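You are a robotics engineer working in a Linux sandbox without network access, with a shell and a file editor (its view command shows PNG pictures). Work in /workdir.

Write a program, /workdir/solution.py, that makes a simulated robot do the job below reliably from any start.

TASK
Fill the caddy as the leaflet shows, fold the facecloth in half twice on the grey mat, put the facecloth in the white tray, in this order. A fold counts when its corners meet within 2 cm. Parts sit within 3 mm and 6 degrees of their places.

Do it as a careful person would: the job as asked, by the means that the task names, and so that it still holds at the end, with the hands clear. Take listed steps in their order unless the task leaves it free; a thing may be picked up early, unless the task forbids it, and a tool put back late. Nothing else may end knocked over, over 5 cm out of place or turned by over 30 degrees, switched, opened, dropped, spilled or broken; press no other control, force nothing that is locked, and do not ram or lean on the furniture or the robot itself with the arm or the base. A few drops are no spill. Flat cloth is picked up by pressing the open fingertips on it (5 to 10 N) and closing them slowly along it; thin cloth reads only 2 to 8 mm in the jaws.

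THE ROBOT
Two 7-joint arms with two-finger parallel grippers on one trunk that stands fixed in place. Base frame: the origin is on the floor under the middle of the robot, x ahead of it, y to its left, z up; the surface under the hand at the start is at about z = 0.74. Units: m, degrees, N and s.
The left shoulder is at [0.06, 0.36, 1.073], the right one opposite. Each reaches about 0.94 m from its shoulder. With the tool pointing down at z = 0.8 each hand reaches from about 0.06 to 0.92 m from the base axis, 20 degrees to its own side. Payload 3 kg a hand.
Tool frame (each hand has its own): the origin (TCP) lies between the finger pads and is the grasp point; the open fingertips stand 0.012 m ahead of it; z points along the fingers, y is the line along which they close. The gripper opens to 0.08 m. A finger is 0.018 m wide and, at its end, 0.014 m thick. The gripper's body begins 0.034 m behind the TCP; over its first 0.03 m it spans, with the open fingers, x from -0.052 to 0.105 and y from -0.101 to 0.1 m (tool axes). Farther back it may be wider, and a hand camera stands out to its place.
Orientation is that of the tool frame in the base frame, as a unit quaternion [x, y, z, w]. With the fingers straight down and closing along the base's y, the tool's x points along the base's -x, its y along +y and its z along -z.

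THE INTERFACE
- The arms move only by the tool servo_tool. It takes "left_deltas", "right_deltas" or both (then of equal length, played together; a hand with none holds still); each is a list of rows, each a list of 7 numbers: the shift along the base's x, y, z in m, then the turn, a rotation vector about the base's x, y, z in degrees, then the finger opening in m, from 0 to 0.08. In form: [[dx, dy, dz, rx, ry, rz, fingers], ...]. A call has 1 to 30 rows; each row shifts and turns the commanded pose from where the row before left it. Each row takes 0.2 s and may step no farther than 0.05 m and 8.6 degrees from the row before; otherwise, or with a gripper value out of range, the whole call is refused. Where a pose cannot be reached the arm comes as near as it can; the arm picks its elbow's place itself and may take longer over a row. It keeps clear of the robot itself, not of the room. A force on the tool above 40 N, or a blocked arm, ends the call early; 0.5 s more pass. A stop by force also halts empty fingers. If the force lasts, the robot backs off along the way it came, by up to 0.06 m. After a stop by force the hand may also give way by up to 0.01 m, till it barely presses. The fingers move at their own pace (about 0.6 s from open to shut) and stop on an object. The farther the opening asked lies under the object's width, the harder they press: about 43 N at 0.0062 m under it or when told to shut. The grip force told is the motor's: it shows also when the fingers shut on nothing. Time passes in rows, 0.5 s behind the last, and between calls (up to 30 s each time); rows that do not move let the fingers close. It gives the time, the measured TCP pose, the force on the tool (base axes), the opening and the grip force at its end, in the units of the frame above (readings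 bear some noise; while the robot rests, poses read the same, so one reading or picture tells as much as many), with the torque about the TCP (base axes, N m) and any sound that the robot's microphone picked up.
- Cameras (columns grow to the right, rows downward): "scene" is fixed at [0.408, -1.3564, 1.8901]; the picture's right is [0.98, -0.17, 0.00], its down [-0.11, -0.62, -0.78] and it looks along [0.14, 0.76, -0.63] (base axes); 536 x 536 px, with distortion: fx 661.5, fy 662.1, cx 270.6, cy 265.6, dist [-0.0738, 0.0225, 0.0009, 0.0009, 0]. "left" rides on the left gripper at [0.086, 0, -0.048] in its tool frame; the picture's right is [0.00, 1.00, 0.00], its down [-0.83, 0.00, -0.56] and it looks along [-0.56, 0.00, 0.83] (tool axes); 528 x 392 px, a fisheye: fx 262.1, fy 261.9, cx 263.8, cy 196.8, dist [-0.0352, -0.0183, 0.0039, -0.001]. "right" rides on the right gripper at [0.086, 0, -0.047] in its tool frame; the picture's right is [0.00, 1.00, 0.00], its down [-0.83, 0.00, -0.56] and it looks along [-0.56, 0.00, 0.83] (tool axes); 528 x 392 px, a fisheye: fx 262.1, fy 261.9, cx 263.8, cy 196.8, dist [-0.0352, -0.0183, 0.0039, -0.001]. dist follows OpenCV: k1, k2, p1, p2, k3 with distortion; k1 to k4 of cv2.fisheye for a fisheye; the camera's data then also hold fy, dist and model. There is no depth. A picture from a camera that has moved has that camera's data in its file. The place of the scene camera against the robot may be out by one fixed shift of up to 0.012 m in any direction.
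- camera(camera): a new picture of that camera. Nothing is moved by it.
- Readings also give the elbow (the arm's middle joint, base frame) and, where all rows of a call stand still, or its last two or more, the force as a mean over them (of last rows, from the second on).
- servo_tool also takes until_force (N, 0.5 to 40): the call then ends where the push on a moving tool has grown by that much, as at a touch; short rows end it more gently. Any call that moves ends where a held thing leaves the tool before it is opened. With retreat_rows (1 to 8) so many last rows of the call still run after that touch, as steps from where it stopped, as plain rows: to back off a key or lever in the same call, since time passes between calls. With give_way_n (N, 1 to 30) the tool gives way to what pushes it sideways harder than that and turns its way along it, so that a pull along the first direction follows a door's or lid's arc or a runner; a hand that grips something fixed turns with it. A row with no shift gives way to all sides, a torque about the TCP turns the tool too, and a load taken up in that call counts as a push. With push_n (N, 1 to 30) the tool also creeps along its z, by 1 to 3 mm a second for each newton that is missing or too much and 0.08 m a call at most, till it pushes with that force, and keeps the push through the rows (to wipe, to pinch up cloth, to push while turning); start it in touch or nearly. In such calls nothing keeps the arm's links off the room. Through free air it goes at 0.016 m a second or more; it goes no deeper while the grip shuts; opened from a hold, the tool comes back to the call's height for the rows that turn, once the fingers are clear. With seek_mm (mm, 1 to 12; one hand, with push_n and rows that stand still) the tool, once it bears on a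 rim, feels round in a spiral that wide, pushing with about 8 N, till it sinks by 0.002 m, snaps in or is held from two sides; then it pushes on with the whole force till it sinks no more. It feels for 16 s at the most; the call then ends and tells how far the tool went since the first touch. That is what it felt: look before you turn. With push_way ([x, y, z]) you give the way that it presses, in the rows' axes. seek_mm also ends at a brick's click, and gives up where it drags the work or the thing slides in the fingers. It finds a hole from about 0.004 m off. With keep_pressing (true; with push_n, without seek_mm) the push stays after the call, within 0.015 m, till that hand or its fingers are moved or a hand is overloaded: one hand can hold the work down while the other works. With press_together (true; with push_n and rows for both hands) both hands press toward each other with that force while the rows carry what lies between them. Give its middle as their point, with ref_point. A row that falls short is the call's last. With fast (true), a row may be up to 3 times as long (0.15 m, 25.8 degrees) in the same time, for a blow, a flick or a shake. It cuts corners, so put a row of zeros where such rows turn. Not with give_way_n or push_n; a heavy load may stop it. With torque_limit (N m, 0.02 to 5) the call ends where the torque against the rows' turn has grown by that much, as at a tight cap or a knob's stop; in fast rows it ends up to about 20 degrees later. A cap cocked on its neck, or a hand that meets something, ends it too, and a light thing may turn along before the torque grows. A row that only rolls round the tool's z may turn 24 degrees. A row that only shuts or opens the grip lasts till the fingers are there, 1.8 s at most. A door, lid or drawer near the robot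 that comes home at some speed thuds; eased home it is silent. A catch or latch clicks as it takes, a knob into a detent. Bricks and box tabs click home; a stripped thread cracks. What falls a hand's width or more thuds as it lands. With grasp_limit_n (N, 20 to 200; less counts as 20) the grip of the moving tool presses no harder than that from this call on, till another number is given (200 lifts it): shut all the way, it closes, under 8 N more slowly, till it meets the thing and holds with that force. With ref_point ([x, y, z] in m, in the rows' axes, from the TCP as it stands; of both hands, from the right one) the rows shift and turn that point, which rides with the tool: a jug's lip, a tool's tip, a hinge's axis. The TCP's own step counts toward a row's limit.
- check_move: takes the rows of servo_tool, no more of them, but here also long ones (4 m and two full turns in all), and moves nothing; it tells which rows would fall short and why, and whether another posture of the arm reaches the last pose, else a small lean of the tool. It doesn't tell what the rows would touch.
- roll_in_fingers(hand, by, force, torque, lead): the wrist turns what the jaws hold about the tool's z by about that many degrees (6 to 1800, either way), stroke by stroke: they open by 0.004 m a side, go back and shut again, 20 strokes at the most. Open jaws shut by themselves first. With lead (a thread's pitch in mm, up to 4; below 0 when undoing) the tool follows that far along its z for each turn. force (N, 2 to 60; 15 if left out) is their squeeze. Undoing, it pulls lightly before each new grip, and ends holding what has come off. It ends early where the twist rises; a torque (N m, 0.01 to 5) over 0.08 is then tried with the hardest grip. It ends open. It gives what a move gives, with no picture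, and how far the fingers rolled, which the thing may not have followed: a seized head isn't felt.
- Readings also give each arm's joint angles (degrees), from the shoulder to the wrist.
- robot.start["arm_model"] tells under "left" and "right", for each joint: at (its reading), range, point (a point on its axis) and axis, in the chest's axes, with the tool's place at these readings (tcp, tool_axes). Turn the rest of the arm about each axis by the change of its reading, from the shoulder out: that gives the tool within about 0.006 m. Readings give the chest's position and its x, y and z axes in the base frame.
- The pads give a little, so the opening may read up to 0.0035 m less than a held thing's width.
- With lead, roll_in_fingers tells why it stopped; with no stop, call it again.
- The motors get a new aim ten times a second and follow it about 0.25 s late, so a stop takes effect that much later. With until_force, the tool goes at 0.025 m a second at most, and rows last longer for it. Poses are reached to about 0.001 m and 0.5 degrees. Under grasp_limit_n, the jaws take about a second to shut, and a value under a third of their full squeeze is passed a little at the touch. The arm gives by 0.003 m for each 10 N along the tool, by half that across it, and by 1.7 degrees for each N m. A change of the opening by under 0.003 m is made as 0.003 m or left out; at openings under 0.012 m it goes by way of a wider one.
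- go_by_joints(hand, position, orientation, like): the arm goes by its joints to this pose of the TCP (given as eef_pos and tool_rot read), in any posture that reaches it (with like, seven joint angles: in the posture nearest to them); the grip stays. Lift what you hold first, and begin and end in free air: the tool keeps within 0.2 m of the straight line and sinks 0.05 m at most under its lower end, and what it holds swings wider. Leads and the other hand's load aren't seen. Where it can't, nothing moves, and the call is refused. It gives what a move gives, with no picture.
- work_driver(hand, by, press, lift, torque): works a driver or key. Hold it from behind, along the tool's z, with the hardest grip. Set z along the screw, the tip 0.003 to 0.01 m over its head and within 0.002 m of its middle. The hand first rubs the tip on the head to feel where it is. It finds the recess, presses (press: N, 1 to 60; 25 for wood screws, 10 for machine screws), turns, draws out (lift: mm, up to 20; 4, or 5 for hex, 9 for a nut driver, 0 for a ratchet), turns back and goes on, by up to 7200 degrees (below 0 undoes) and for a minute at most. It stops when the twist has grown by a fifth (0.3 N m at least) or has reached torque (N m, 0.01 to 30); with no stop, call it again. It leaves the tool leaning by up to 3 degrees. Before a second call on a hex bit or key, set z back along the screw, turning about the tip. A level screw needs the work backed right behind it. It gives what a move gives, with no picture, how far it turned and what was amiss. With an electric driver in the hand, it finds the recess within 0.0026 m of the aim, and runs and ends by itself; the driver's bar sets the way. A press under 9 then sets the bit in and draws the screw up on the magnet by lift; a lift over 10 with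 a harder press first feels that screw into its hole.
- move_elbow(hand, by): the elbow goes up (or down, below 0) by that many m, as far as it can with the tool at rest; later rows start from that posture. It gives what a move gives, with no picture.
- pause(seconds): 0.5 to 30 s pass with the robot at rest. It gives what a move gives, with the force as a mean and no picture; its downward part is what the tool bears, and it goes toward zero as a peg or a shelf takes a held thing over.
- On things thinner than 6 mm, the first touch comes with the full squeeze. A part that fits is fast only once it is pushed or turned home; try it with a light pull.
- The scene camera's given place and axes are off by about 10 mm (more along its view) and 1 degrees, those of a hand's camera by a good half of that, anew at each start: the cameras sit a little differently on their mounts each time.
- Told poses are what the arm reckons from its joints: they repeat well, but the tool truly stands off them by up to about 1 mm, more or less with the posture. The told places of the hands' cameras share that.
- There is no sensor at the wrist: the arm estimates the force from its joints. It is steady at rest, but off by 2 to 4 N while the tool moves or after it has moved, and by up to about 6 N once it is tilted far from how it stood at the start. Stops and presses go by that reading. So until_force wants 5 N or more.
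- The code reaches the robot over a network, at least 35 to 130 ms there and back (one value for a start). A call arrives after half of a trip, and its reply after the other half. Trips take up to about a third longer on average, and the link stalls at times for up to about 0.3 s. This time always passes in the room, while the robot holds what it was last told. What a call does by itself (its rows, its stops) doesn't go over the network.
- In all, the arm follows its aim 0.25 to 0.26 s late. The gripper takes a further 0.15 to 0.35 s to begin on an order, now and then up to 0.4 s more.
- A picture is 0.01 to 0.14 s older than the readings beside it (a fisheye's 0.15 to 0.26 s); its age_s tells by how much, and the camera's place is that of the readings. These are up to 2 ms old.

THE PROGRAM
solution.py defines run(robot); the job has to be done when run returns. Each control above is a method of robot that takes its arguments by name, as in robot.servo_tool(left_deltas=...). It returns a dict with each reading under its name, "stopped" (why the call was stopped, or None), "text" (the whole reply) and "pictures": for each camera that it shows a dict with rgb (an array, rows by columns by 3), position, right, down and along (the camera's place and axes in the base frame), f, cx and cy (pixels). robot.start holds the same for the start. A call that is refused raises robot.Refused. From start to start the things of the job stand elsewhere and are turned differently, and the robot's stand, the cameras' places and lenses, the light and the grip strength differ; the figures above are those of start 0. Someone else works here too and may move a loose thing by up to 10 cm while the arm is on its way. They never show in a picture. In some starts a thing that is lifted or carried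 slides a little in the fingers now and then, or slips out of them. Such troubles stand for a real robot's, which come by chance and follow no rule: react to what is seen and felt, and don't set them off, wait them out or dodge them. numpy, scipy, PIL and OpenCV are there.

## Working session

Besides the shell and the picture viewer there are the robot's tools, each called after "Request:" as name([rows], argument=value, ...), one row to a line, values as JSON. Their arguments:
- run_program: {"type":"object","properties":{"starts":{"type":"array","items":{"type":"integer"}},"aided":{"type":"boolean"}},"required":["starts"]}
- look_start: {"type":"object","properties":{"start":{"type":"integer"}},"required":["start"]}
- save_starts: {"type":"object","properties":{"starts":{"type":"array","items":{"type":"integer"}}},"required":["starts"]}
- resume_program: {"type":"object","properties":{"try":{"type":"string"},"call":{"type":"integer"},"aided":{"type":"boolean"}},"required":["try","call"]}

Start 0 reads:
time: 0.0
left_eef_pos: [0.5465, 0.3506, 1.053]
left_tool_rot: [0.0, 1.0, 0.0, 0.0]
left_contact_force: [0.0, 0.0, 0.0]
left_ft_torque: [0.0, 0.0, 0.0]
left_opening: 0.0799
left_grip_force: 0.1
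left_joint angles: [0.5, -9.2, 0.6, 131.9, 0.1, 57.3, 1.0]
left_elbow: [0.091, 0.359, 1.3981]
right_eef_pos: [0.6028, -0.2158, 1.0153]
right_tool_rot: [-0.001, 1.0, 0.0, 0.0]
right_contact_force: [0.0, 0.0, 0.0]
right_ft_torque: [0.0, 0.0, 0.0]
right_opening: 0.0799
right_grip_force: 0.1
right_joint angles: [9.1, 5.7, 5.9, 120.0, -0.7, 54.3, 15.3]
right_elbow: [0.1701, -0.3341, 1.379]
chest position: [-0.0001, -0.0001, 1.0731]
chest axes: [[1.0, 0.0, 0.0], [0.0, 1.0, 0.0], [0.0, 0.0, 1.0]]
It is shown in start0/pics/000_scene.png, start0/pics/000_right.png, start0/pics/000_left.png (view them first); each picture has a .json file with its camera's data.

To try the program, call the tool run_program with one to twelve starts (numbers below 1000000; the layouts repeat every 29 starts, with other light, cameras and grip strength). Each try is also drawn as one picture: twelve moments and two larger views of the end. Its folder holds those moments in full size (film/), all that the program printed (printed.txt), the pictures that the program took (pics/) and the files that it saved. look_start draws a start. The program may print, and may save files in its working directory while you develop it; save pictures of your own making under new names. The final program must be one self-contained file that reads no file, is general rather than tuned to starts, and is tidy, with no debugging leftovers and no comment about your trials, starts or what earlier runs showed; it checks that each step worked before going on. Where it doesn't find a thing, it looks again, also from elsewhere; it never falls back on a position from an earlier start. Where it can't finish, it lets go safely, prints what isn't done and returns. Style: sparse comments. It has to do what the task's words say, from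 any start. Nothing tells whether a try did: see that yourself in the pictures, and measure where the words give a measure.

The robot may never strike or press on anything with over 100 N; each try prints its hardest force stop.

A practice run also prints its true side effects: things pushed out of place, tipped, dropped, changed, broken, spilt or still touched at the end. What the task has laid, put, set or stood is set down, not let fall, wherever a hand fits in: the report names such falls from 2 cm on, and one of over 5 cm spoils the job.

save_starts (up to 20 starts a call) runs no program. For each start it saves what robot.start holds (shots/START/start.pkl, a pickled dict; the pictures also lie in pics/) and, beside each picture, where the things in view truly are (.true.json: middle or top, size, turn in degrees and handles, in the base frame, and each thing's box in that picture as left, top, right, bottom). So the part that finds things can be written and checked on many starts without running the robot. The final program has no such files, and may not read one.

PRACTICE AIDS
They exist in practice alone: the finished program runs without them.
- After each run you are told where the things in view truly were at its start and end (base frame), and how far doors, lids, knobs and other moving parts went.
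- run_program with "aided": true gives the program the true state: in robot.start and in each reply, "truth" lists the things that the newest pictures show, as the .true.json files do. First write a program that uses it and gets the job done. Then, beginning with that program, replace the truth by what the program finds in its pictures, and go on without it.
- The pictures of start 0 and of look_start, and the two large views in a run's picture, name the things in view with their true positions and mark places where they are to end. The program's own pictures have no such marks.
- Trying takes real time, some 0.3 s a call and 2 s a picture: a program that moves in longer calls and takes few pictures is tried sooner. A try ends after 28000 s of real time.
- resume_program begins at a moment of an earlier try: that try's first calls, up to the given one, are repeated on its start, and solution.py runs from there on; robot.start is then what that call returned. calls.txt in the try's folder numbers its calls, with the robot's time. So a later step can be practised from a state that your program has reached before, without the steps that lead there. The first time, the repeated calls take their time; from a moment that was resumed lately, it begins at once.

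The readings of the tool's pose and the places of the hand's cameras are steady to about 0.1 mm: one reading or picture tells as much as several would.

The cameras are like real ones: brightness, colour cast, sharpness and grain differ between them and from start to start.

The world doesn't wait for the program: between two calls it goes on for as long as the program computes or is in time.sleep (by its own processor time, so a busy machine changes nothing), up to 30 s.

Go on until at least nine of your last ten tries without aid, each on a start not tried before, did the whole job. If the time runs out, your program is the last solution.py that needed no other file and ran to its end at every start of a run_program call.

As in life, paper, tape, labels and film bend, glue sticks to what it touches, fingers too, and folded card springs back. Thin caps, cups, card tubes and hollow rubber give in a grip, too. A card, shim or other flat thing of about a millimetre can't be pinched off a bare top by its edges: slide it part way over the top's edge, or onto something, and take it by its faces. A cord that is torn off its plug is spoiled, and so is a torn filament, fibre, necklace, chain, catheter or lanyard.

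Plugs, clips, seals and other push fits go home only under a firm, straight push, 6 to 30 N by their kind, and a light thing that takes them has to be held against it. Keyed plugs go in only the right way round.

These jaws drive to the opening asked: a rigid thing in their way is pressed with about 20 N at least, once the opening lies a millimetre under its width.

```bash
cd /workdir; ls -laR . | head -50; cat start0/pics/*.json; nproc; free -g; python3 -c "import cv2, scipy, numpy; print(cv2.__version__, scipy.__version__, numpy.__version__)"; pip list 2>/dev/null
```

```text
.:
total 16
drwxr-xr-x  4 agent agent 4096 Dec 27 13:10 .
drwxr-xr-x 22 root  root  4096 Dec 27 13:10 ..
drwxr-xr-x  2 agent agent 4096 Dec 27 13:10 pics
drwxr-xr-x  3 agent agent 4096 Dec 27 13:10 start0

./pics:
total 8
drwxr-xr-x 2 agent agent 4096 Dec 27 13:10 .
drwxr-xr-x 4 agent agent 4096 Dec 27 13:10 ..

./start0:
total 12
drwxr-xr-x 3 agent agent 4096 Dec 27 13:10 .
drwxr-xr-x 4 agent agent 4096 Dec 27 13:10 ..
drwxr-xr-x 2 agent agent 4096 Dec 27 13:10 pics

./start0/pics:
total 1040
drwxr-xr-x 2 agent agent   4096 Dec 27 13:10 .
drwxr-xr-x 3 agent agent   4096 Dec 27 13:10 ..
-rw-r--r-- 1 agent agent    270 Jan  1  1970 000_left.json
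-rw-r--r-- 1 agent agent 327968 Jan  1  1970 000_left.png
-rw-r--r-- 1 agent agent    272 Jan  1  1970 000_right.json
-rw-r--r-- 1 agent agent 276534 Jan  1  1970 000_right.png
-rw-r--r-- 1 agent agent    272 Jan  1  1970 000_scene.json
-rw-r--r-- 1 agent agent 431098 Jan  1  1970 000_scene.png
{"position": [0.4609, 0.3501, 1.1007], "right": [0.0005, 1.0, 0.001], "down": [0.8269, -0.001, 0.5624], "along": [0.5624, 0.0006, -0.8269], "f": 262.1, "cx": 263.8, "cy": 196.8, "fy": 261.9, "dist": [-0.0352, -0.0183, 0.0039, -0.001], "model": "fisheye", "age_s": 0.219}{"position": [0.517, -0.2159, 1.0614], "right": [-0.0011, 1.0, 0.0009], "down": [0.8266, 0.0004, 0.5629], "along": [0.5629, 0.0014, -0.8266], "f": 262.1, "cx": 263.8, "cy": 196.8, "fy": 261.9, "dist": [-0.0352, -0.0183, 0.0039, -0.001], "model": "fisheye", "age_s": 0.174}{"position": [0.408, -1.3564, 1.8901], "right": [0.9846, -0.1747, 0.0], "down": [-0.11, -0.62, -0.7769], "along": [0.1358, 0.7649, -0.6297], "f": 661.5, "cx": 270.6, "cy": 265.6, "fy": 662.1, "dist": [-0.0738, 0.0225, 0.0009, 0.0009, 0], "model": "radial", "age_s": 0.104}2
               total        used        free      shared  buff/cache   available
Mem:               3           0           3           0           0           3
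Swap:              0           0           0
4.12.0 1.16.1 2.3.5
```

View /workdir/start0/pics/000_scene.png

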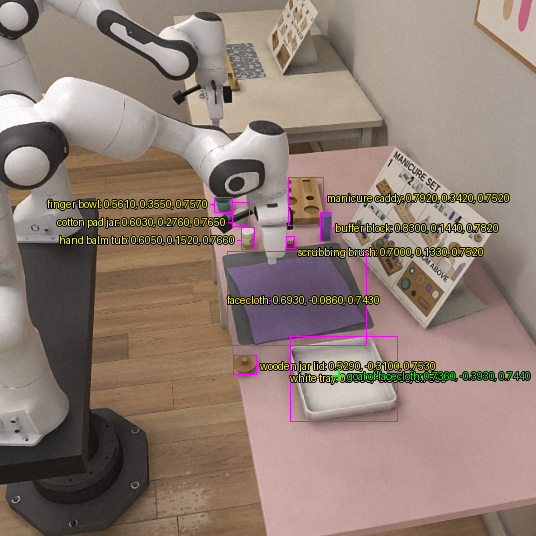

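View /workdir/start0/pics/000_right.png

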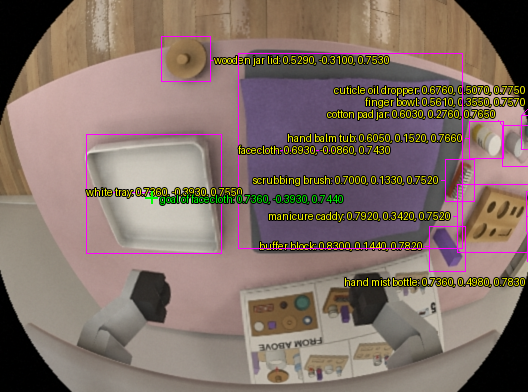

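View /workdir/start0/pics/000_left.png

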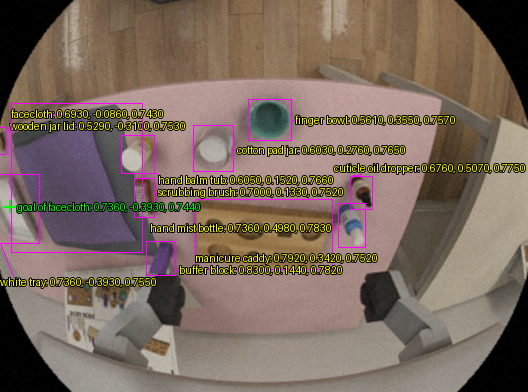

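Request:
save_starts(starts=[0,1,2,3,4,5,6,7,8,9,10,11,12,13,14])

```text
shots/0: start.pkl, pics/000_scene.true.json, pics/000_right.true.json, pics/000_left.true.json
shots/1: start.pkl, pics/000_scene.true.json, pics/000_right.true.json, pics/000_left.true.json
shots/2: start.pkl, pics/000_scene.true.json, pics/000_right.true.json, pics/000_left.true.json
shots/3: start.pkl, pics/000_scene.true.json, pics/000_right.true.json, pics/000_left.true.json
shots/4: start.pkl, pics/000_scene.true.json, pics/000_right.true.json, pics/000_left.true.json
shots/5: start.pkl, pics/000_scene.true.json, pics/000_right.true.json, pics/000_left.true.json
shots/6: start.pkl, pics/000_scene.true.json, pics/000_right.true.json, pics/000_left.true.json
shots/7: start.pkl, pics/000_scene.true.json, pics/000_right.true.json, pics/000_left.true.json
shots/8: start.pkl, pics/000_scene.true.json, pics/000_right.true.json, pics/000_left.true.json
shots/9: start.pkl, pics/000_scene.true.json, pics/000_right.true.json, pics/000_left.true.json
shots/10: start.pkl, pics/000_scene.true.json, pics/000_right.true.json, pics/000_left.true.json
shots/11: start.pkl, pics/000_scene.true.json, pics/000_right.true.json, pics/000_left.true.json
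shots/12: start.pkl, pics/000_scene.true.json, pics/000_right.true.json, pics/000_left.true.json
shots/13: start.pkl, pics/000_scene.true.json, pics/000_right.true.json, pics/000_left.true.json
shots/14: start.pkl, pics/000_scene.true.json, pics/000_right.true.json, pics/000_left.true.json
```

```bash
cd /workdir; ls -R shots | head -40; cat shots/0/pics/*.true.json | head -300
```

```text
shots:
0
1
10
11
12
13
14
2
3
4
5
6
7
8
9

shots/0:
pics
start.pkl

shots/0/pics:
000_left.json
000_left.png
000_left.true.json
000_right.json
000_right.png
000_right.true.json
000_scene.json
000_scene.png
000_scene.true.json

shots/1:
pics
start.pkl

shots/1/pics:
000_left.json
000_left.png
000_left.true.json
{"time_s": 0.0, "things": [{"name": "manicure caddy", "centre": [0.792, 0.342, 0.752], "size": [0.235, 0.135, 0.024], "yaw": 83.0, "tilt": 0, "foot_top_z": [0.74, 0.764], "box": [195, 199, 332, 269]}, {"name": "hand mist bottle", "centre": [0.736, 0.498, 0.783], "size": [0.03, 0.03, 0.086], "yaw": 88.0, "tilt": 0, "foot_top_z": [0.74, 0.826], "box": [338, 203, 365, 247]}, {"name": "cotton pad jar", "centre": [0.603, 0.276, 0.765], "size": [0.05, 0.05, 0.05], "yaw": -163.0, "tilt": 0, "foot_top_z": [0.74, 0.79], "box": [193, 125, 233, 171]}, {"name": "buffer block", "centre": [0.83, 0.144, 0.782], "size": [0.025, 0.025, 0.085], "yaw": -1.0, "tilt": 0, "foot_top_z": [0.74, 0.825], "box": [146, 241, 175, 275]}, {"name": "hand balm tub", "centre": [0.605, 0.152, 0.766], "size": [0.037, 0.037, 0.052], "yaw": -49.0, "tilt": 0, "foot_top_z": [0.74, 0.792], "box": [121, 135, 154, 173]}, {"name": "finger bowl", "centre": [0.561, 0.355, 0.757], "size": [0.056, 0.055, 0.035], "yaw": -81.0, "tilt": 0, "foot_top_z": [0.74, 0.775], "box": [248, 99, 291, 140]}, {"name": "cuticle oil dropper",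 "centre": [0.676, 0.507, 0.775], "size": [0.025, 0.025, 0.071], "yaw": 61.0, "tilt": 0, "foot_top_z": [0.74, 0.811], "box": [350, 176, 372, 209]}, {"name": "scrubbing brush", "centre": [0.7, 0.133, 0.752], "size": [0.07, 0.024, 0.024], "yaw": 173.0, "tilt": 0, "foot_top_z": [0.74, 0.764], "box": [134, 178, 154, 217]}, {"name": "wooden jar lid", "centre": [0.529, -0.31, 0.753], "size": [0.052, 0.052, 0.027], "yaw": 125.0, "tilt": 0, "foot_top_z": [0.74, 0.767], "box": [-9, 127, 6, 154]}, {"name": "facecloth", "centre": [0.693, -0.086, 0.743], "corners": [[0.813, 0.078, 0.744], [0.53, 0.054, 0.743], [0.563, -0.246, 0.743], [0.845, -0.221, 0.743]], "top_z": 0.745, "own_corners": [[0.53, 0.054, 0.743], [0.563, -0.246, 0.743], [0.845, -0.221, 0.743], [0.813, 0.078, 0.744]], "lies_open": 1.0, "box": [11, 103, 142, 252]}, {"name": "grey mat", "top": [0.695, -0.06, 0.74], "size": [0.36, 0.34], "yaw": -90.0}, {"name": "tray", "top": [0.736, -0.393, 0.744], "size": [0.194, 0.194], "yaw": -90.0}, {"name": "white tray", "centre": [0.736, -0.393, 0.755], "size": [0.2, 0.2, 0.03], "yaw": -90.0, "tilt": 0, "foot_top_z": [0.74, 0.77], "box": [-12, 174, 39, 243]}]}{"time_s": 0.0, "things": [{"name": "manicure caddy", "centre": [0.792, 0.342, 0.752], "size": [0.235, 0.135, 0.024], "yaw": 83.0, "tilt": 0, "foot_top_z": [0.74, 0.764], "box": [457, 184, 529, 252]}, {"name": "hand mist bottle", "centre": [0.736, 0.498, 0.783], "size": [0.03, 0.03, 0.086], "yaw": 88.0, "tilt": 0, "foot_top_z": [0.74, 0.826], "box": [526, 191, 540, 216]}, {"name": "cotton pad jar", "centre": [0.603, 0.276, 0.765], "size": [0.05, 0.05, 0.05], "yaw": -163.0, "tilt": 0, "foot_top_z": [0.74, 0.79], "box": [502, 125, 532, 166]}, {"name": "buffer block", "centre": [0.83, 0.144, 0.782], "size": [0.025, 0.025, 0.085],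 "yaw": -1.0, "tilt": 0, "foot_top_z": [0.74, 0.825], "box": [429, 226, 465, 271]}, {"name": "hand balm tub", "centre": [0.605, 0.152, 0.766], "size": [0.037, 0.037, 0.052], "yaw": -49.0, "tilt": 0, "foot_top_z": [0.74, 0.792], "box": [469, 121, 503, 158]}, {"name": "finger bowl", "centre": [0.561, 0.355, 0.757], "size": [0.056, 0.055, 0.035], "yaw": -81.0, "tilt": 0, "foot_top_z": [0.74, 0.775], "box": [521, 115, 537, 149]}, {"name": "cuticle oil dropper", "centre": [0.676, 0.507, 0.775], "size": [0.025, 0.025, 0.071], "yaw": 61.0, "tilt": 0, "foot_top_z": [0.74, 0.811], "box": [535, 173, 540, 187]}, {"name": "scrubbing brush", "centre": [0.7, 0.133, 0.752], "size": [0.07, 0.024, 0.024], "yaw": 173.0, "tilt": 0, "foot_top_z": [0.74, 0.764], "box": [445, 159, 474, 201]}, {"name": "wooden jar lid", "centre": [0.529, -0.31, 0.753], "size": [0.052, 0.052, 0.027], "yaw": 125.0, "tilt": 0, "foot_top_z": [0.74, 0.767], "box": [161, 36, 210, 81]}, {"name": "facecloth", "centre": [0.693, -0.086, 0.743], "corners": [[0.813, 0.078, 0.744], [0.53, 0.054, 0.743], [0.563, -0.246, 0.743], [0.845, -0.221, 0.743]], "top_z": 0.745, "own_corners": [[0.53, 0.054, 0.743], [0.563, -0.246, 0.743], [0.845, -0.221, 0.743], [0.813, 0.078, 0.744]], "lies_open": 1.0, "box": [238, 53, 462, 248]}, {"name": "grey mat", "top": [0.695, -0.06, 0.74], "size": [0.36, 0.34], "yaw": -90.0}, {"name": "tray", "top": [0.736, -0.393, 0.744], "size": [0.194, 0.194], "yaw": -90.0}, {"name": "white tray", "centre": [0.736, -0.393, 0.755], "size": [0.2, 0.2, 0.03], "yaw": -90.0, "tilt": 0, "foot_top_z": [0.74, 0.77], "box": [86, 134, 221, 253]}]}{"time_s": 0.0, "things": [{"name": "manicure caddy", "centre": [0.792, 0.342, 0.752], "size": [0.235, 0.135, 0.024], "yaw": 83.0, "tilt": 0, "foot_top_z": [0.74, 0.764], "box":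 [288, 177, 323, 225]}, {"name": "hand mist bottle", "centre": [0.736, 0.498, 0.783], "size": [0.03, 0.03, 0.086], "yaw": 88.0, "tilt": 0, "foot_top_z": [0.74, 0.826]}, {"name": "cotton pad jar", "centre": [0.603, 0.276, 0.765], "size": [0.05, 0.05, 0.05], "yaw": -163.0, "tilt": 0, "foot_top_z": [0.74, 0.79], "box": [232, 202, 249, 226]}, {"name": "buffer block", "centre": [0.83, 0.144, 0.782], "size": [0.025, 0.025, 0.085], "yaw": -1.0, "tilt": 0, "foot_top_z": [0.74, 0.825], "box": [320, 212, 331, 241]}, {"name": "hand balm tub", "centre": [0.605, 0.152, 0.766], "size": [0.037, 0.037, 0.052], "yaw": -49.0, "tilt": 0, "foot_top_z": [0.74, 0.792], "box": [241, 227, 254, 249]}, {"name": "finger bowl", "centre": [0.561, 0.355, 0.757], "size": [0.056, 0.055, 0.035], "yaw": -81.0, "tilt": 0, "foot_top_z": [0.74, 0.775], "box": [214, 197, 232, 212]}, {"name": "cuticle oil dropper", "centre": [0.676, 0.507, 0.775], "size": [0.025, 0.025, 0.071], "yaw": 61.0, "tilt": 0, "foot_top_z": [0.74, 0.811]}, {"name": "scrubbing brush", "centre": [0.7, 0.133, 0.752], "size": [0.07, 0.024, 0.024], "yaw": 173.0, "tilt": 0, "foot_top_z": [0.74, 0.764], "box": [286, 236, 294, 248]}, {"name": "wooden jar lid", "centre": [0.529, -0.31, 0.753], "size": [0.052, 0.052, 0.027], "yaw": 125.0, "tilt": 0, "foot_top_z": [0.74, 0.767], "box": [233, 355, 256, 374]}, {"name": "facecloth", "centre": [0.693, -0.086, 0.743], "corners": [[0.813, 0.078, 0.744], [0.53, 0.054, 0.743], [0.563, -0.246, 0.743], [0.845, -0.221, 0.743]], "top_z": 0.745, "own_corners": [[0.53, 0.054, 0.743], [0.563, -0.246, 0.743], [0.845, -0.221, 0.743], [0.813, 0.078, 0.744]], "lies_open": 1.0, "box": [227, 251, 366, 345]}, {"name": "grey mat", "top": [0.695, -0.06, 0.74], "size": [0.36, 0.34], "yaw": -90.0}, {"name": "tray", "top":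 [0.736, -0.393, 0.744], "size": [0.194, 0.194], "yaw": -90.0}, {"name": "white tray", "centre": [0.736, -0.393, 0.755], "size": [0.2, 0.2, 0.03], "yaw": -90.0, "tilt": 0, "foot_top_z": [0.74, 0.77], "box": [290, 336, 397, 421]}]}
```

Request:
save_starts(starts=[15,16,17,18,19,20,21,22,23,24,25,26,27,28,29,30])

```text
shots/15: start.pkl, pics/000_scene.true.json, pics/000_right.true.json, pics/000_left.true.json
shots/16: start.pkl, pics/000_scene.true.json, pics/000_right.true.json, pics/000_left.true.json
shots/17: start.pkl, pics/000_scene.true.json, pics/000_right.true.json, pics/000_left.true.json
shots/18: start.pkl, pics/000_scene.true.json, pics/000_right.true.json, pics/000_left.true.json
shots/19: start.pkl, pics/000_scene.true.json, pics/000_right.true.json, pics/000_left.true.json
shots/20: start.pkl, pics/000_scene.true.json, pics/000_right.true.json, pics/000_left.true.json
shots/21: start.pkl, pics/000_scene.true.json, pics/000_right.true.json, pics/000_left.true.json
shots/22: start.pkl, pics/000_scene.true.json, pics/000_right.true.json, pics/000_left.true.json
shots/23: start.pkl, pics/000_scene.true.json, pics/000_right.true.json, pics/000_left.true.json
shots/24: start.pkl, pics/000_scene.true.json, pics/000_right.true.json, pics/000_left.true.json
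shots/25: start.pkl, pics/000_scene.true.json, pics/000_right.true.json, pics/000_left.true.json
shots/26: start.pkl, pics/000_scene.true.json, pics/000_right.true.json, pics/000_left.true.json
shots/27: start.pkl, pics/000_scene.true.json, pics/000_right.true.json, pics/000_left.true.json
shots/28: start.pkl, pics/000_scene.true.json, pics/000_right.true.json, pics/000_left.true.json
shots/29: start.pkl, pics/000_scene.true.json, pics/000_right.true.json, pics/000_left.true.json
shots/30: start.pkl, pics/000_scene.true.json, pics/000_right.true.json, pics/000_left.true.json
```

```bash
cd /workdir; mkdir -p v; cat > mont.py <<'E'
import cv2, numpy as np, sys
def mont(files, cols, out, scale=1.0, labels=None):
    ims=[cv2.imread(f) if isinstance(f,str) else f for f in files]
    ims=[cv2.resize(i,None,fx=scale,fy=scale,interpolation=cv2.INTER_CUBIC if scale>1 else cv2.INTER_AREA) for i in ims]
    h=max(i.shape[0] for i in ims); w=max(i.shape[1] for i in ims)
    rows=(len(ims)+cols-1)//cols
    M=np.zeros((rows*h,cols*w,3),np.uint8)
    for k,i in enumerate(ims):
        i=i.copy()
        if labels: cv2.putText(i,str(labels[k]),(4,18),0,0.6,(0,255,255),2)
        M[k//cols*h:k//cols*h+i.shape[0],k%cols*w:k%cols*w+i.shape[1]]=i
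    cv2.imwrite(out,M)
if __name__=='__main__':
    mont(sys.argv[4:],int(sys.argv[2]),sys.argv[1],float(sys.argv[3]),[f.split('/')[-1][:-4] for f in sys.argv[4:]])
E
python3 -c "
from mont import *
mont([f'shots/{i}/pics/000_scene.png' for i in range(9)],3,'v/a.png',1,list(range(9)))
import pickle
d=pickle.load(open('shots/0/start.pkl','rb'))
for k,v in d.items():
    if k!='pictures': print(k, v)
for k,v in d['pictures'].items(): print(k,{a:b for a,b in v.items() if a!='rgb'})
"
```

```text
stopped None
text time: 0.0
left_eef_pos: [0.5465, 0.3506, 1.053]
left_tool_rot: [0.0, 1.0, 0.0, 0.0]
left_contact_force: [0.0, 0.0, 0.0]
left_ft_torque: [0.0, 0.0, 0.0]
left_opening: 0.0799
left_grip_force: 0.1
left_joint angles: [0.5, -9.2, 0.6, 131.9, 0.1, 57.3, 1.0]
left_elbow: [0.091, 0.359, 1.3981]
right_eef_pos: [0.6028, -0.2158, 1.0153]
right_tool_rot: [-0.001, 1.0, 0.0, 0.0]
right_contact_force: [0.0, 0.0, 0.0]
right_ft_torque: [0.0, 0.0, 0.0]
right_opening: 0.0799
right_grip_force: 0.1
right_joint angles: [9.1, 5.7, 5.9, 120.0, -0.7, 54.3, 15.3]
right_elbow: [0.1701, -0.3341, 1.379]
chest position: [-0.0001, -0.0001, 1.0731]
chest axes: [[1.0, 0.0, 0.0], [0.0, 1.0, 0.0], [0.0, 0.0, 1.0]]
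time 0.0
left_eef_pos [0.5465, 0.3506, 1.053]
left_tool_rot [0.0, 1.0, 0.0, 0.0]
left_contact_force [0.0, 0.0, 0.0]
left_ft_torque [0.0, 0.0, 0.0]
left_opening 0.0799
left_grip_force 0.1
left_joint angles [0.5, -9.2, 0.6, 131.9, 0.1, 57.3, 1.0]
left_elbow [0.091, 0.359, 1.3981]
right_eef_pos [0.6028, -0.2158, 1.0153]
right_tool_rot [-0.001, 1.0, 0.0, 0.0]
right_contact_force [0.0, 0.0, 0.0]
right_ft_torque [0.0, 0.0, 0.0]
right_opening 0.0799
right_grip_force 0.1
right_joint angles [9.1, 5.7, 5.9, 120.0, -0.7, 54.3, 15.3]
right_elbow [0.1701, -0.3341, 1.379]
chest position [-0.0001, -0.0001, 1.0731]
chest axes [[1.0, 0.0, 0.0], [0.0, 1.0, 0.0], [0.0, 0.0, 1.0]]
arm_model {'left': {'at': [0.48, -9.21, 0.61, 131.9, 0.11, 57.34, 1.01], 'range': [[-164.0, 164.0], [-99.0, 99.0], [-164.0, 164.0], [6.0, 174.0], [-164.0, 164.0], [-33.0, 179.0], [-209.0, 119.0]], 'point': [[0.06, 0.36, 0.0], [0.06, 0.36, 0.0], [0.0094, 0.3604, 0.3119], [0.0909, 0.3589, 0.3251], [0.4585, 0.3522, 0.1872], [0.4585, 0.3522, 0.1872], [0.5465, 0.3506, 0.0801]], 'axis': [[0.0, 0.0, -1.0], [0.0084, 1.0, 0.0], [0.16, -0.0013, -0.9871], [0.0189, 0.9998, 0.0017], [-0.8415, 0.015, 0.5401], [0.0179, 0.9998, 0.0001], [0.0005, -0.0001, 1.0]], 'slides': [False, False, False, False, False, False, False], 'tcp': [0.5464, 0.3506, -0.0199], 'tool_axes': [[-1.0, 0.0002, 0.0005], [0.0002, 1.0, 0.0001], [-0.0005, 0.0001, -1.0]]}, 'right': {'at': [9.09, 5.72, 5.9, 120.0, -0.74, 54.29, 15.34], 'range': [[-164.0, 164.0], [-99.0, 99.0], [-164.0, 164.0], [6.0, 174.0], [-164.0, 164.0], [-33.0, 179.0], [-209.0, 119.0]], 'point': [[0.06, -0.36, 0.0], [0.06, -0.36, 0.0], [0.0911, -0.355, 0.3144], [0.1704, -0.3337, 0.3063], [0.5178, -0.2392, 0.1493], [0.5178, -0.2392, 0.1493], [0.6027, -0.2159, 0.0423]], 'axis': [[0.0, 0.0, 1.0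], [-0.158, 0.9874, 0.0], [0.0984, 0.0157, 0.995], [-0.2582, 0.966, 0.0102], [0.7831, 0.2155, -0.5833], [-0.2655, 0.9641, -0.0003], [0.0005, -0.0002, -1.0]], 'slides': [False, False, False, False, False, False, False], 'tcp': [0.6027, -0.2159, -0.0577], 'tool_axes': [[-1.0, -0.0009, -0.0005], [-0.0009, 1.0, -0.0002], [0.0005, -0.0002, -1.0]]}}
scene {'position': array([ 0.408 , -1.3564,  1.8901]), 'right': array([ 0.9846, -0.1747,  0.    ]), 'down': array([-0.11  , -0.62  , -0.7769]), 'along': array([ 0.1358,  0.7649, -0.6297]), 'f': 661.5, 'cx': 270.6, 'cy': 265.6, 'fy': 662.1, 'dist': array([-0.0738,  0.0225,  0.0009,  0.0009,  0.    ]), 'model': 'radial', 'age_s': 0.104}
right {'position': array([ 0.517 , -0.2159,  1.0614]), 'right': array([-1.1e-03,  1.0e+00,  9.0e-04]), 'down': array([8.266e-01, 4.000e-04, 5.629e-01]), 'along': array([ 0.5629,  0.0014, -0.8266]), 'f': 262.1, 'cx': 263.8, 'cy': 196.8, 'fy': 261.9, 'dist': array([-0.0352, -0.0183,  0.0039, -0.001 ]), 'model': 'fisheye', 'age_s': 0.174}
left {'position': array([0.4609, 0.3501, 1.1007]), 'right': array([5.e-04, 1.e+00, 1.e-03]), 'down': array([ 0.8269, -0.001 ,  0.5624]), 'along': array([ 5.624e-01,  6.000e-04, -8.269e-01]), 'f': 262.1, 'cx': 263.8, 'cy': 196.8, 'fy': 261.9, 'dist': array([-0.0352, -0.0183,  0.0039, -0.001 ]), 'model': 'fisheye', 'age_s': 0.219}
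```

View /workdir/v/a.png

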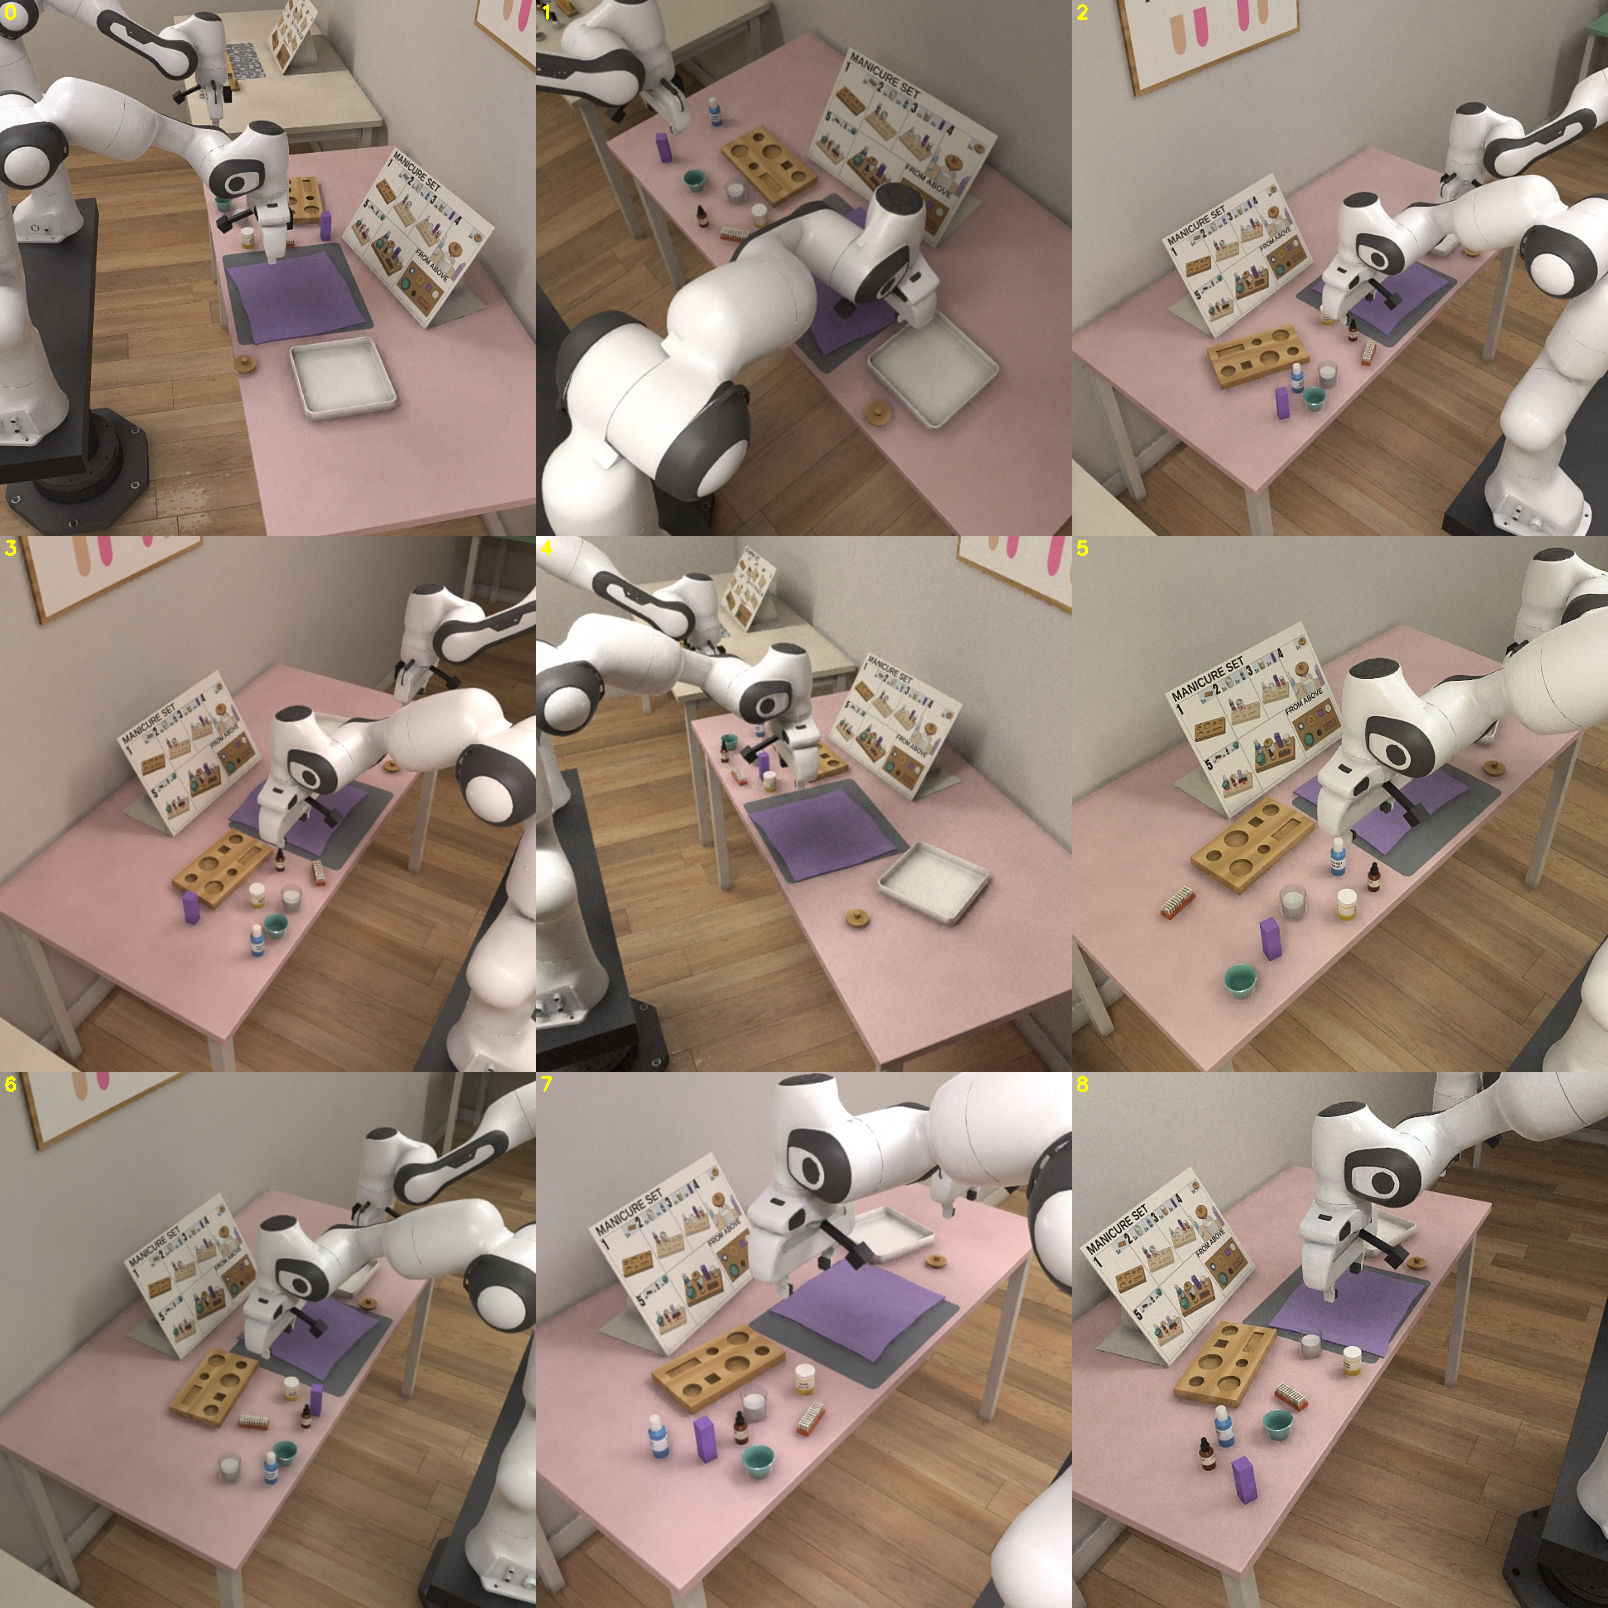

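```bash
cd /workdir; cat > tab.py <<'E'
import json,glob,pickle,numpy as np
def truth(i):
    T={}
    for c in ['scene','left','right']:
        for t in json.load(open(f'shots/{i}/pics/000_{c}.true.json'))['things']:
            T.setdefault(t['name'],t)
    return T
if __name__=='__main__':
  for i in range(31):
    T=truth(i)
    d=pickle.load(open(f'shots/{i}/start.pkl','rb'))
    print(i,'L',d['left_eef_pos'],'R',d['right_eef_pos'])
    s=''
    for n,t in T.items():
        p=t.get('centre',t.get('top'))
        s+=f" {n.split()[-1][:5]}({p[0]:.2f},{p[1]:.2f},{t.get('yaw',0):.0f})"
    print(s)
  import collections
  S=collections.defaultdict(set)
  for i in range(31):
    for n,t in truth(i).items():
        S[n].add(str((t.get('size'),t.get('foot_top_z'))))
  for n in S: print(n,S[n])
E
python3 tab.py
python3 -c "
from mont import *
mont([f'shots/{i}/pics/000_left.png' for i in range(12)],3,'v/a.png',1,list(range(12)))"
```

```text
0 L [0.5465, 0.3506, 1.053] R [0.6028, -0.2158, 1.0153]
 caddy(0.79,0.34,83) bottl(0.74,0.50,88) jar(0.60,0.28,-163) block(0.83,0.14,-1) tub(0.60,0.15,-49) bowl(0.56,0.35,-81) dropp(0.68,0.51,61) brush(0.70,0.13,173) lid(0.53,-0.31,125) facec(0.69,-0.09,0) mat(0.69,-0.06,-90) tray(0.74,-0.39,-90) tray(0.74,-0.39,-90)
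1 L [0.5476, 0.2997, 1.065] R [0.63, -0.2668, 0.9897]
 caddy(0.79,0.29,-92) bottl(0.78,0.51,40) jar(0.67,0.26,-81) block(0.60,0.49,55) tub(0.66,0.16,-11) bowl(0.61,0.36,-122) dropp(0.56,0.25,-162) brush(0.59,0.17,128) lid(0.55,-0.37,26) facec(0.72,-0.09,0) mat(0.69,-0.06,-90) tray(0.70,-0.37,-90) tray(0.70,-0.37,-90)
2 L [0.5181, 0.336, 1.012] R [0.5201, -0.1014, 1.0475]
 caddy(0.78,0.41,62) bottl(0.63,0.43,10) jar(0.59,0.36,-5) block(0.60,0.51,55) tub(0.72,0.19,-52) bowl(0.56,0.44,-94) dropp(0.63,0.20,122) brush(0.56,0.23,-67) lid(0.56,-0.33,-173) facec(0.70,-0.03,0) mat(0.69,-0.01,-90) tray(0.72,-0.34,-88) tray(0.72,-0.34,-88)
3 L [0.5606, 0.2415, 1.0073] R [0.5, -0.2605, 1.0802]
 caddy(0.78,0.21,-96) bottl(0.57,0.38,156) jar(0.57,0.23,38) block(0.75,0.38,96) tub(0.65,0.26,168) bowl(0.56,0.31,-100) dropp(0.66,0.14,173) brush(0.56,0.11,-53) lid(0.58,-0.40,-5) facec(0.74,-0.10,0) mat(0.69,-0.11,-90) tray(0.82,-0.44,-79)
4 L [0.5627, 0.3332, 1.0346] R [0.5962, -0.2242, 1.0457]
 caddy(0.84,0.26,-82) bottl(0.75,0.46,-152) jar(0.68,0.31,-131) block(0.68,0.21,-89) tub(0.67,0.16,-79) bowl(0.63,0.42,-60) dropp(0.59,0.35,-76) brush(0.60,0.24,94) lid(0.68,-0.41,-178) facec(0.73,-0.09,0) mat(0.74,-0.06,-90) tray(0.89,-0.38,-60) tray(0.89,-0.38,-60)
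5 L [0.5292, 0.3494, 0.9907] R [0.531, -0.1555, 1.0086]
 caddy(0.82,0.37,-85) bottl(0.64,0.30,116) jar(0.64,0.43,-77) block(0.59,0.53,-106) tub(0.56,0.37,-144) bowl(0.58,0.61,117) dropp(0.56,0.28,55) brush(0.81,0.57,-81) lid(0.58,-0.19,-175) facec(0.74,0.04,0) mat(0.69,0.04,-90) tray(0.77,-0.32,-68) tray(0.77,-0.32,-68)
6 L [0.6167, 0.2865, 1.0226] R [0.597, -0.1705, 1.0277]
 caddy(0.82,0.25,96) bottl(0.56,0.42,-73) jar(0.64,0.46,-67) block(0.56,0.20,16) tub(0.64,0.17,-47) bowl(0.56,0.36,-94) dropp(0.56,0.24,-127) brush(0.67,0.30,-159) lid(0.62,-0.26,85) facec(0.72,-0.08,0) mat(0.69,-0.06,-90) tray(0.76,-0.36,-92) tray(0.76,-0.36,-92)
7 L [0.5516, 0.2007, 1.0875] R [0.514, -0.2195, 1.0534]
 caddy(0.80,0.16,81) bottl(0.73,0.39,-117) jar(0.67,0.21,91) block(0.66,0.34,-15) tub(0.63,0.10,119) bowl(0.57,0.31,112) dropp(0.64,0.28,-141) brush(0.57,0.16,-78) lid(0.66,-0.47,122) facec(0.72,-0.20,0) mat(0.69,-0.16,-90) tray(0.84,-0.49,-106)
8 L [0.5756, 0.3591, 1.0344] R [0.5586, -0.1337, 1.0602]
 caddy(0.85,0.35,-78) bottl(0.73,0.54,-128) jar(0.72,0.24,-171) block(0.63,0.63,-117) tub(0.61,0.26,68) bowl(0.66,0.47,172) dropp(0.73,0.60,-133) brush(0.68,0.39,-16) lid(0.64,-0.19,-89) facec(0.72,0.04,0) mat(0.74,0.04,-90) tray(0.82,-0.29,-107) tray(0.82,-0.29,-107)
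9 L [0.456, 0.2383, 1.0865] R [0.4931, -0.1437, 1.0783]
 caddy(0.82,0.33,90) bottl(0.58,0.40,177) jar(0.67,0.42,-111) block(0.71,0.27,125) tub(0.79,0.14,-58) bowl(0.68,0.14,105) dropp(0.59,0.19,-161) brush(0.59,0.31,111) lid(0.56,-0.44,-141) facec(0.73,-0.08,0) mat(0.69,-0.06,-90) tray(0.74,-0.36,-74)
10 L [0.5683, 0.2699, 0.9903] R [0.5543, -0.1474, 1.0788]
 caddy(0.79,0.23,-85) bottl(0.61,0.33,-144) jar(0.55,0.27,-80) block(0.61,0.23,-88) tub(0.67,0.14,80) bowl(0.76,0.41,171) dropp(0.65,0.46,39) brush(0.56,0.15,119) lid(0.58,-0.30,110) facec(0.73,-0.09,0) mat(0.69,-0.06,-90) tray(0.76,-0.41,-97)
11 L [0.5703, 0.3864, 1.0566] R [0.5655, -0.0979, 1.0586]
 caddy(0.79,0.37,-84) bottl(0.66,0.51,-67) jar(0.52,0.44,-28) block(0.61,0.37,-84) tub(0.64,0.27,167) bowl(0.61,0.59,-14) dropp(0.67,0.36,124) brush(0.57,0.29,-123) lid(0.56,-0.18,165) facec(0.72,0.04,0) mat(0.69,0.04,-90) tray(0.81,-0.29,-124) tray(0.81,-0.29,-124)
12 L [0.5931, 0.3195, 1.0415] R [0.5882, -0.2327, 1.0271]
 caddy(0.80,0.25,-95) bottl(0.69,0.36,83) jar(0.77,0.47,18) block(0.62,0.14,160) tub(0.62,0.19,102) bowl(0.60,0.38,-26) dropp(0.55,0.32,103) brush(0.66,0.30,-173) lid(0.58,-0.27,-175) facec(0.71,-0.09,0) mat(0.69,-0.06,-90) tray(0.78,-0.42,-84) tray(0.78,-0.42,-84)
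13 L [0.5519, 0.2392, 1.0664] R [0.6177, -0.275, 1.0239]
 caddy(0.82,0.27,-90) bottl(0.56,0.40,90) jar(0.66,0.27,93) block(0.60,0.27,-128) tub(0.66,0.48,-68) bowl(0.63,0.37,26) dropp(0.72,0.14,175) brush(0.59,0.16,-133) lid(0.55,-0.33,177) facec(0.71,-0.11,0) mat(0.69,-0.06,-90) tray(0.71,-0.35,-100) tray(0.71,-0.35,-100)
14 L [0.5205, 0.1885, 1.0876] R [0.5896, -0.351, 1.0627]
 caddy(0.82,0.17,-93) bottl(0.66,0.06,-158) jar(0.72,0.37,-76) block(0.65,0.15,-165) tub(0.64,0.23,-68) bowl(0.56,0.38,-40) dropp(0.58,0.19,-34) brush(0.57,0.11,-91) lid(0.66,-0.45,-117) facec(0.71,-0.19,0) mat(0.69,-0.16,-90) tray(0.83,-0.50,-96) tray(0.83,-0.50,-96)
15 L [0.5635, 0.2342, 0.9868] R [0.5988, -0.2858, 1.0439]
 caddy(0.79,0.30,-96) bottl(0.66,0.26,-3) jar(0.62,0.35,-52) block(0.78,0.47,155) tub(0.71,0.14,90) bowl(0.55,0.22,-64) dropp(0.62,0.17,-82) brush(0.65,0.41,179) lid(0.61,-0.34,-9) facec(0.72,-0.06,0) mat(0.69,-0.06,-90) tray(0.80,-0.42,-103) tray(0.80,-0.42,-103)
16 L [0.5775, 0.328, 1.0305] R [0.6459, -0.2551, 1.0458]
 caddy(0.75,0.22,92) bottl(0.84,0.39,78) jar(0.81,0.49,-120) block(0.75,0.40,4) tub(0.56,0.35,49) bowl(0.58,0.50,-29) dropp(0.62,0.29,-128) brush(0.60,0.15,126) lid(0.59,-0.42,-78) facec(0.71,-0.08,0) mat(0.69,-0.06,-90) tray(0.79,-0.38,-72) tray(0.79,-0.38,-72)
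17 L [0.5987, 0.3381, 0.9961] R [0.5786, -0.1447, 1.0096]
 caddy(0.83,0.34,-87) bottl(0.67,0.37,-71) jar(0.68,0.27,-107) block(0.80,0.54,50) tub(0.69,0.18,-1) bowl(0.66,0.52,9) dropp(0.77,0.18,-162) brush(0.61,0.40,86) lid(0.66,-0.34,-51) facec(0.77,-0.04,0) mat(0.74,-0.01,-90) tray(0.86,-0.31,-95) tray(0.86,-0.31,-95)
18 L [0.5388, 0.1593, 1.0473] R [0.4527, -0.2727, 0.9837]
 caddy(0.79,0.15,-87) bottl(0.65,0.27,-120) jar(0.66,0.40,55) block(0.65,0.12,123) tub(0.68,0.04,-10) bowl(0.55,0.26,-154) dropp(0.73,0.35,-140) brush(0.56,0.08,-106) lid(0.56,-0.47,-37) facec(0.73,-0.17,0) mat(0.69,-0.16,-90) tray(0.73,-0.46,-97) tray(0.73,-0.46,-97)
19 L [0.6108, 0.2999, 1.0206] R [0.5105, -0.1902, 1.0361]
 caddy(0.80,0.15,-94) bottl(0.83,0.36,142) jar(0.59,0.21,-98) block(0.68,0.19,-67) tub(0.64,0.28,-86) bowl(0.52,0.30,120) dropp(0.71,0.33,121) brush(0.62,0.05,-73) lid(0.61,-0.40,50) facec(0.71,-0.15,0) mat(0.69,-0.16,-90) tray(0.79,-0.47,-102)
20 L [0.5454, 0.409, 1.0325] R [0.523, -0.1118, 1.0589]
 caddy(0.85,0.37,89) bottl(0.74,0.46,-81) jar(0.79,0.58,2) block(0.65,0.23,-4) tub(0.71,0.24,-69) bowl(0.62,0.53,3) dropp(0.68,0.43,143) brush(0.67,0.37,167) lid(0.61,-0.30,-117) facec(0.77,0.02,0) mat(0.74,0.04,-90) tray(0.79,-0.31,-93)
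21 L [0.5096, 0.2654, 1.0714] R [0.6145, -0.1683, 0.9948]
 caddy(0.81,0.32,-99) bottl(0.56,0.36,103) jar(0.69,0.50,-40) block(0.65,0.42,-33) tub(0.65,0.20,165) bowl(0.56,0.44,159) dropp(0.67,0.26,149) brush(0.67,0.36,4) lid(0.56,-0.29,117) facec(0.71,0.01,0) mat(0.69,-0.01,-90) tray(0.74,-0.30,-89) tray(0.74,-0.30,-89)
22 L [0.4896, 0.3068, 1.0812] R [0.5366, -0.2293, 1.0826]
 caddy(0.80,0.28,-98) bottl(0.57,0.45,142) jar(0.66,0.30,-156) block(0.66,0.51,-157) tub(0.67,0.16,-46) bowl(0.65,0.40,168) dropp(0.58,0.35,-82) brush(0.56,0.15,62) lid(0.59,-0.26,34) facec(0.67,-0.06,0) mat(0.69,-0.06,-90) tray(0.83,-0.38,-127)
23 L [0.311, 0.696, 1.0218] R [0.6791, -0.1484, 1.0237]
 caddy(0.79,0.38,-93) bottl(0.63,0.52,171) jar(0.65,0.33,-125) block(0.66,0.25,-154) tub(0.67,0.43,70) bowl(0.72,0.56,-92) dropp(0.56,0.24,11) brush(0.56,0.35,65) lid(0.61,-0.34,-136) facec(0.73,0.01,0) mat(0.69,0.04,-90) tray(0.81,-0.29,-118) tray(0.81,-0.29,-118)
24 L [0.5439, 0.2584, 1.0501] R [0.5947, -0.2102, 1.005]
 caddy(0.79,0.26,-85) bottl(0.60,0.36,-112) jar(0.66,0.27,-13) block(0.68,0.19,-11) tub(0.56,0.21,-46) bowl(0.75,0.45,-36) dropp(0.54,0.35,-130) brush(0.64,0.11,130) lid(0.54,-0.43,-79) facec(0.72,-0.13,0) mat(0.69,-0.11,-90) tray(0.71,-0.40,-90) tray(0.71,-0.40,-90)
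25 L [0.4985, 0.2271, 1.0553] R [0.4976, -0.2419, 1.0436]
 caddy(0.78,0.33,-97) bottl(0.64,0.39,154) jar(0.83,0.08,73) block(0.63,0.15,178) tub(0.56,0.09,-67) bowl(0.57,0.41,118) dropp(0.58,0.29,141) brush(0.59,0.22,-179) lid(0.54,-0.35,-177) facec(0.68,-0.12,0) mat(0.69,-0.11,-90) tray(0.73,-0.43,-77) tray(0.73,-0.43,-77)
26 L [0.5422, 0.3804, 1.0257] R [0.5724, -0.1936, 1.0745]
 caddy(0.79,0.29,-79) bottl(0.73,0.54,39) jar(0.56,0.54,-1) block(0.80,0.47,175) tub(0.64,0.22,-101) bowl(0.59,0.42,14) dropp(0.63,0.27,3) brush(0.56,0.22,-28) lid(0.58,-0.39,-124) facec(0.72,-0.01,0) mat(0.69,-0.01,-90) tray(0.82,-0.36,-71) tray(0.82,-0.36,-71)
27 L [0.4929, 0.3438, 1.0531] R [0.5721, -0.1252, 1.0343]
 caddy(0.80,0.34,77) bottl(0.63,0.63,39) jar(0.61,0.37,-2) block(0.53,0.37,-5) tub(0.65,0.29,-33) bowl(0.56,0.45,-94) dropp(0.56,0.59,171) brush(0.56,0.25,105) lid(0.56,-0.19,-153) facec(0.70,0.04,0) mat(0.69,0.04,-90) tray(0.82,-0.25,-89) tray(0.82,-0.25,-89)
28 L [0.5522, 0.3057, 1.0729] R [0.5723, -0.1751, 1.0368]
 caddy(0.81,0.35,-97) bottl(0.56,0.35,108) jar(0.65,0.46,-60) block(0.60,0.22,59) tub(0.72,0.15,138) bowl(0.68,0.30,-3) dropp(0.57,0.27,73) brush(0.65,0.14,-155) lid(0.55,-0.28,-53) facec(0.71,-0.06,0) mat(0.69,-0.06,-90) tray(0.79,-0.41,-65) tray(0.79,-0.41,-65)
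29 L [0.5412, 0.2736, 1.0584] R [0.6238, -0.1974, 1.0173]
 caddy(0.79,0.34,83) bottl(0.74,0.50,88) jar(0.60,0.28,-163) block(0.83,0.14,-1) tub(0.60,0.15,-49) bowl(0.56,0.35,-81) dropp(0.68,0.51,61) brush(0.70,0.13,173) lid(0.53,-0.31,125) facec(0.69,-0.09,0) mat(0.69,-0.06,-90) tray(0.74,-0.39,-90) tray(0.74,-0.39,-90)
30 L [0.5303, 0.3099, 1.0347] R [0.5815, -0.2216, 1.0334]
 caddy(0.79,0.29,-92) bottl(0.78,0.51,40) jar(0.67,0.26,-81) block(0.60,0.49,55) tub(0.66,0.16,-11) bowl(0.61,0.36,-122) dropp(0.56,0.25,-162) brush(0.59,0.17,128) lid(0.55,-0.37,26) facec(0.72,-0.09,0) mat(0.69,-0.06,-90) tray(0.70,-0.37,-90) tray(0.70,-0.37,-90)
manicure caddy {'([0.235, 0.135, 0.024], [0.74, 0.764])'}
hand mist bottle {'([0.03, 0.03, 0.086], [0.74, 0.826])'}
cotton pad jar {'([0.05, 0.05, 0.05], [0.74, 0.79])'}
buffer block {'([0.025, 0.025, 0.085], [0.74, 0.825])'}
hand balm tub {'([0.037, 0.037, 0.052], [0.74, 0.792])'}
finger bowl {'([0.056, 0.055, 0.035], [0.74, 0.775])'}
cuticle oil dropper {'([0.025, 0.025, 0.071], [0.74, 0.811])'}
scrubbing brush {'([0.07, 0.024, 0.024], [0.74, 0.764])'}
wooden jar lid {'([0.052, 0.052, 0.027], [0.74, 0.767])'}
facecloth {'(None, None)'}
grey mat {'([0.36, 0.34], None)'}
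tray {'([0.194, 0.194], None)'}
white tray {'([0.2, 0.2, 0.03], [0.74, 0.77])'}
```

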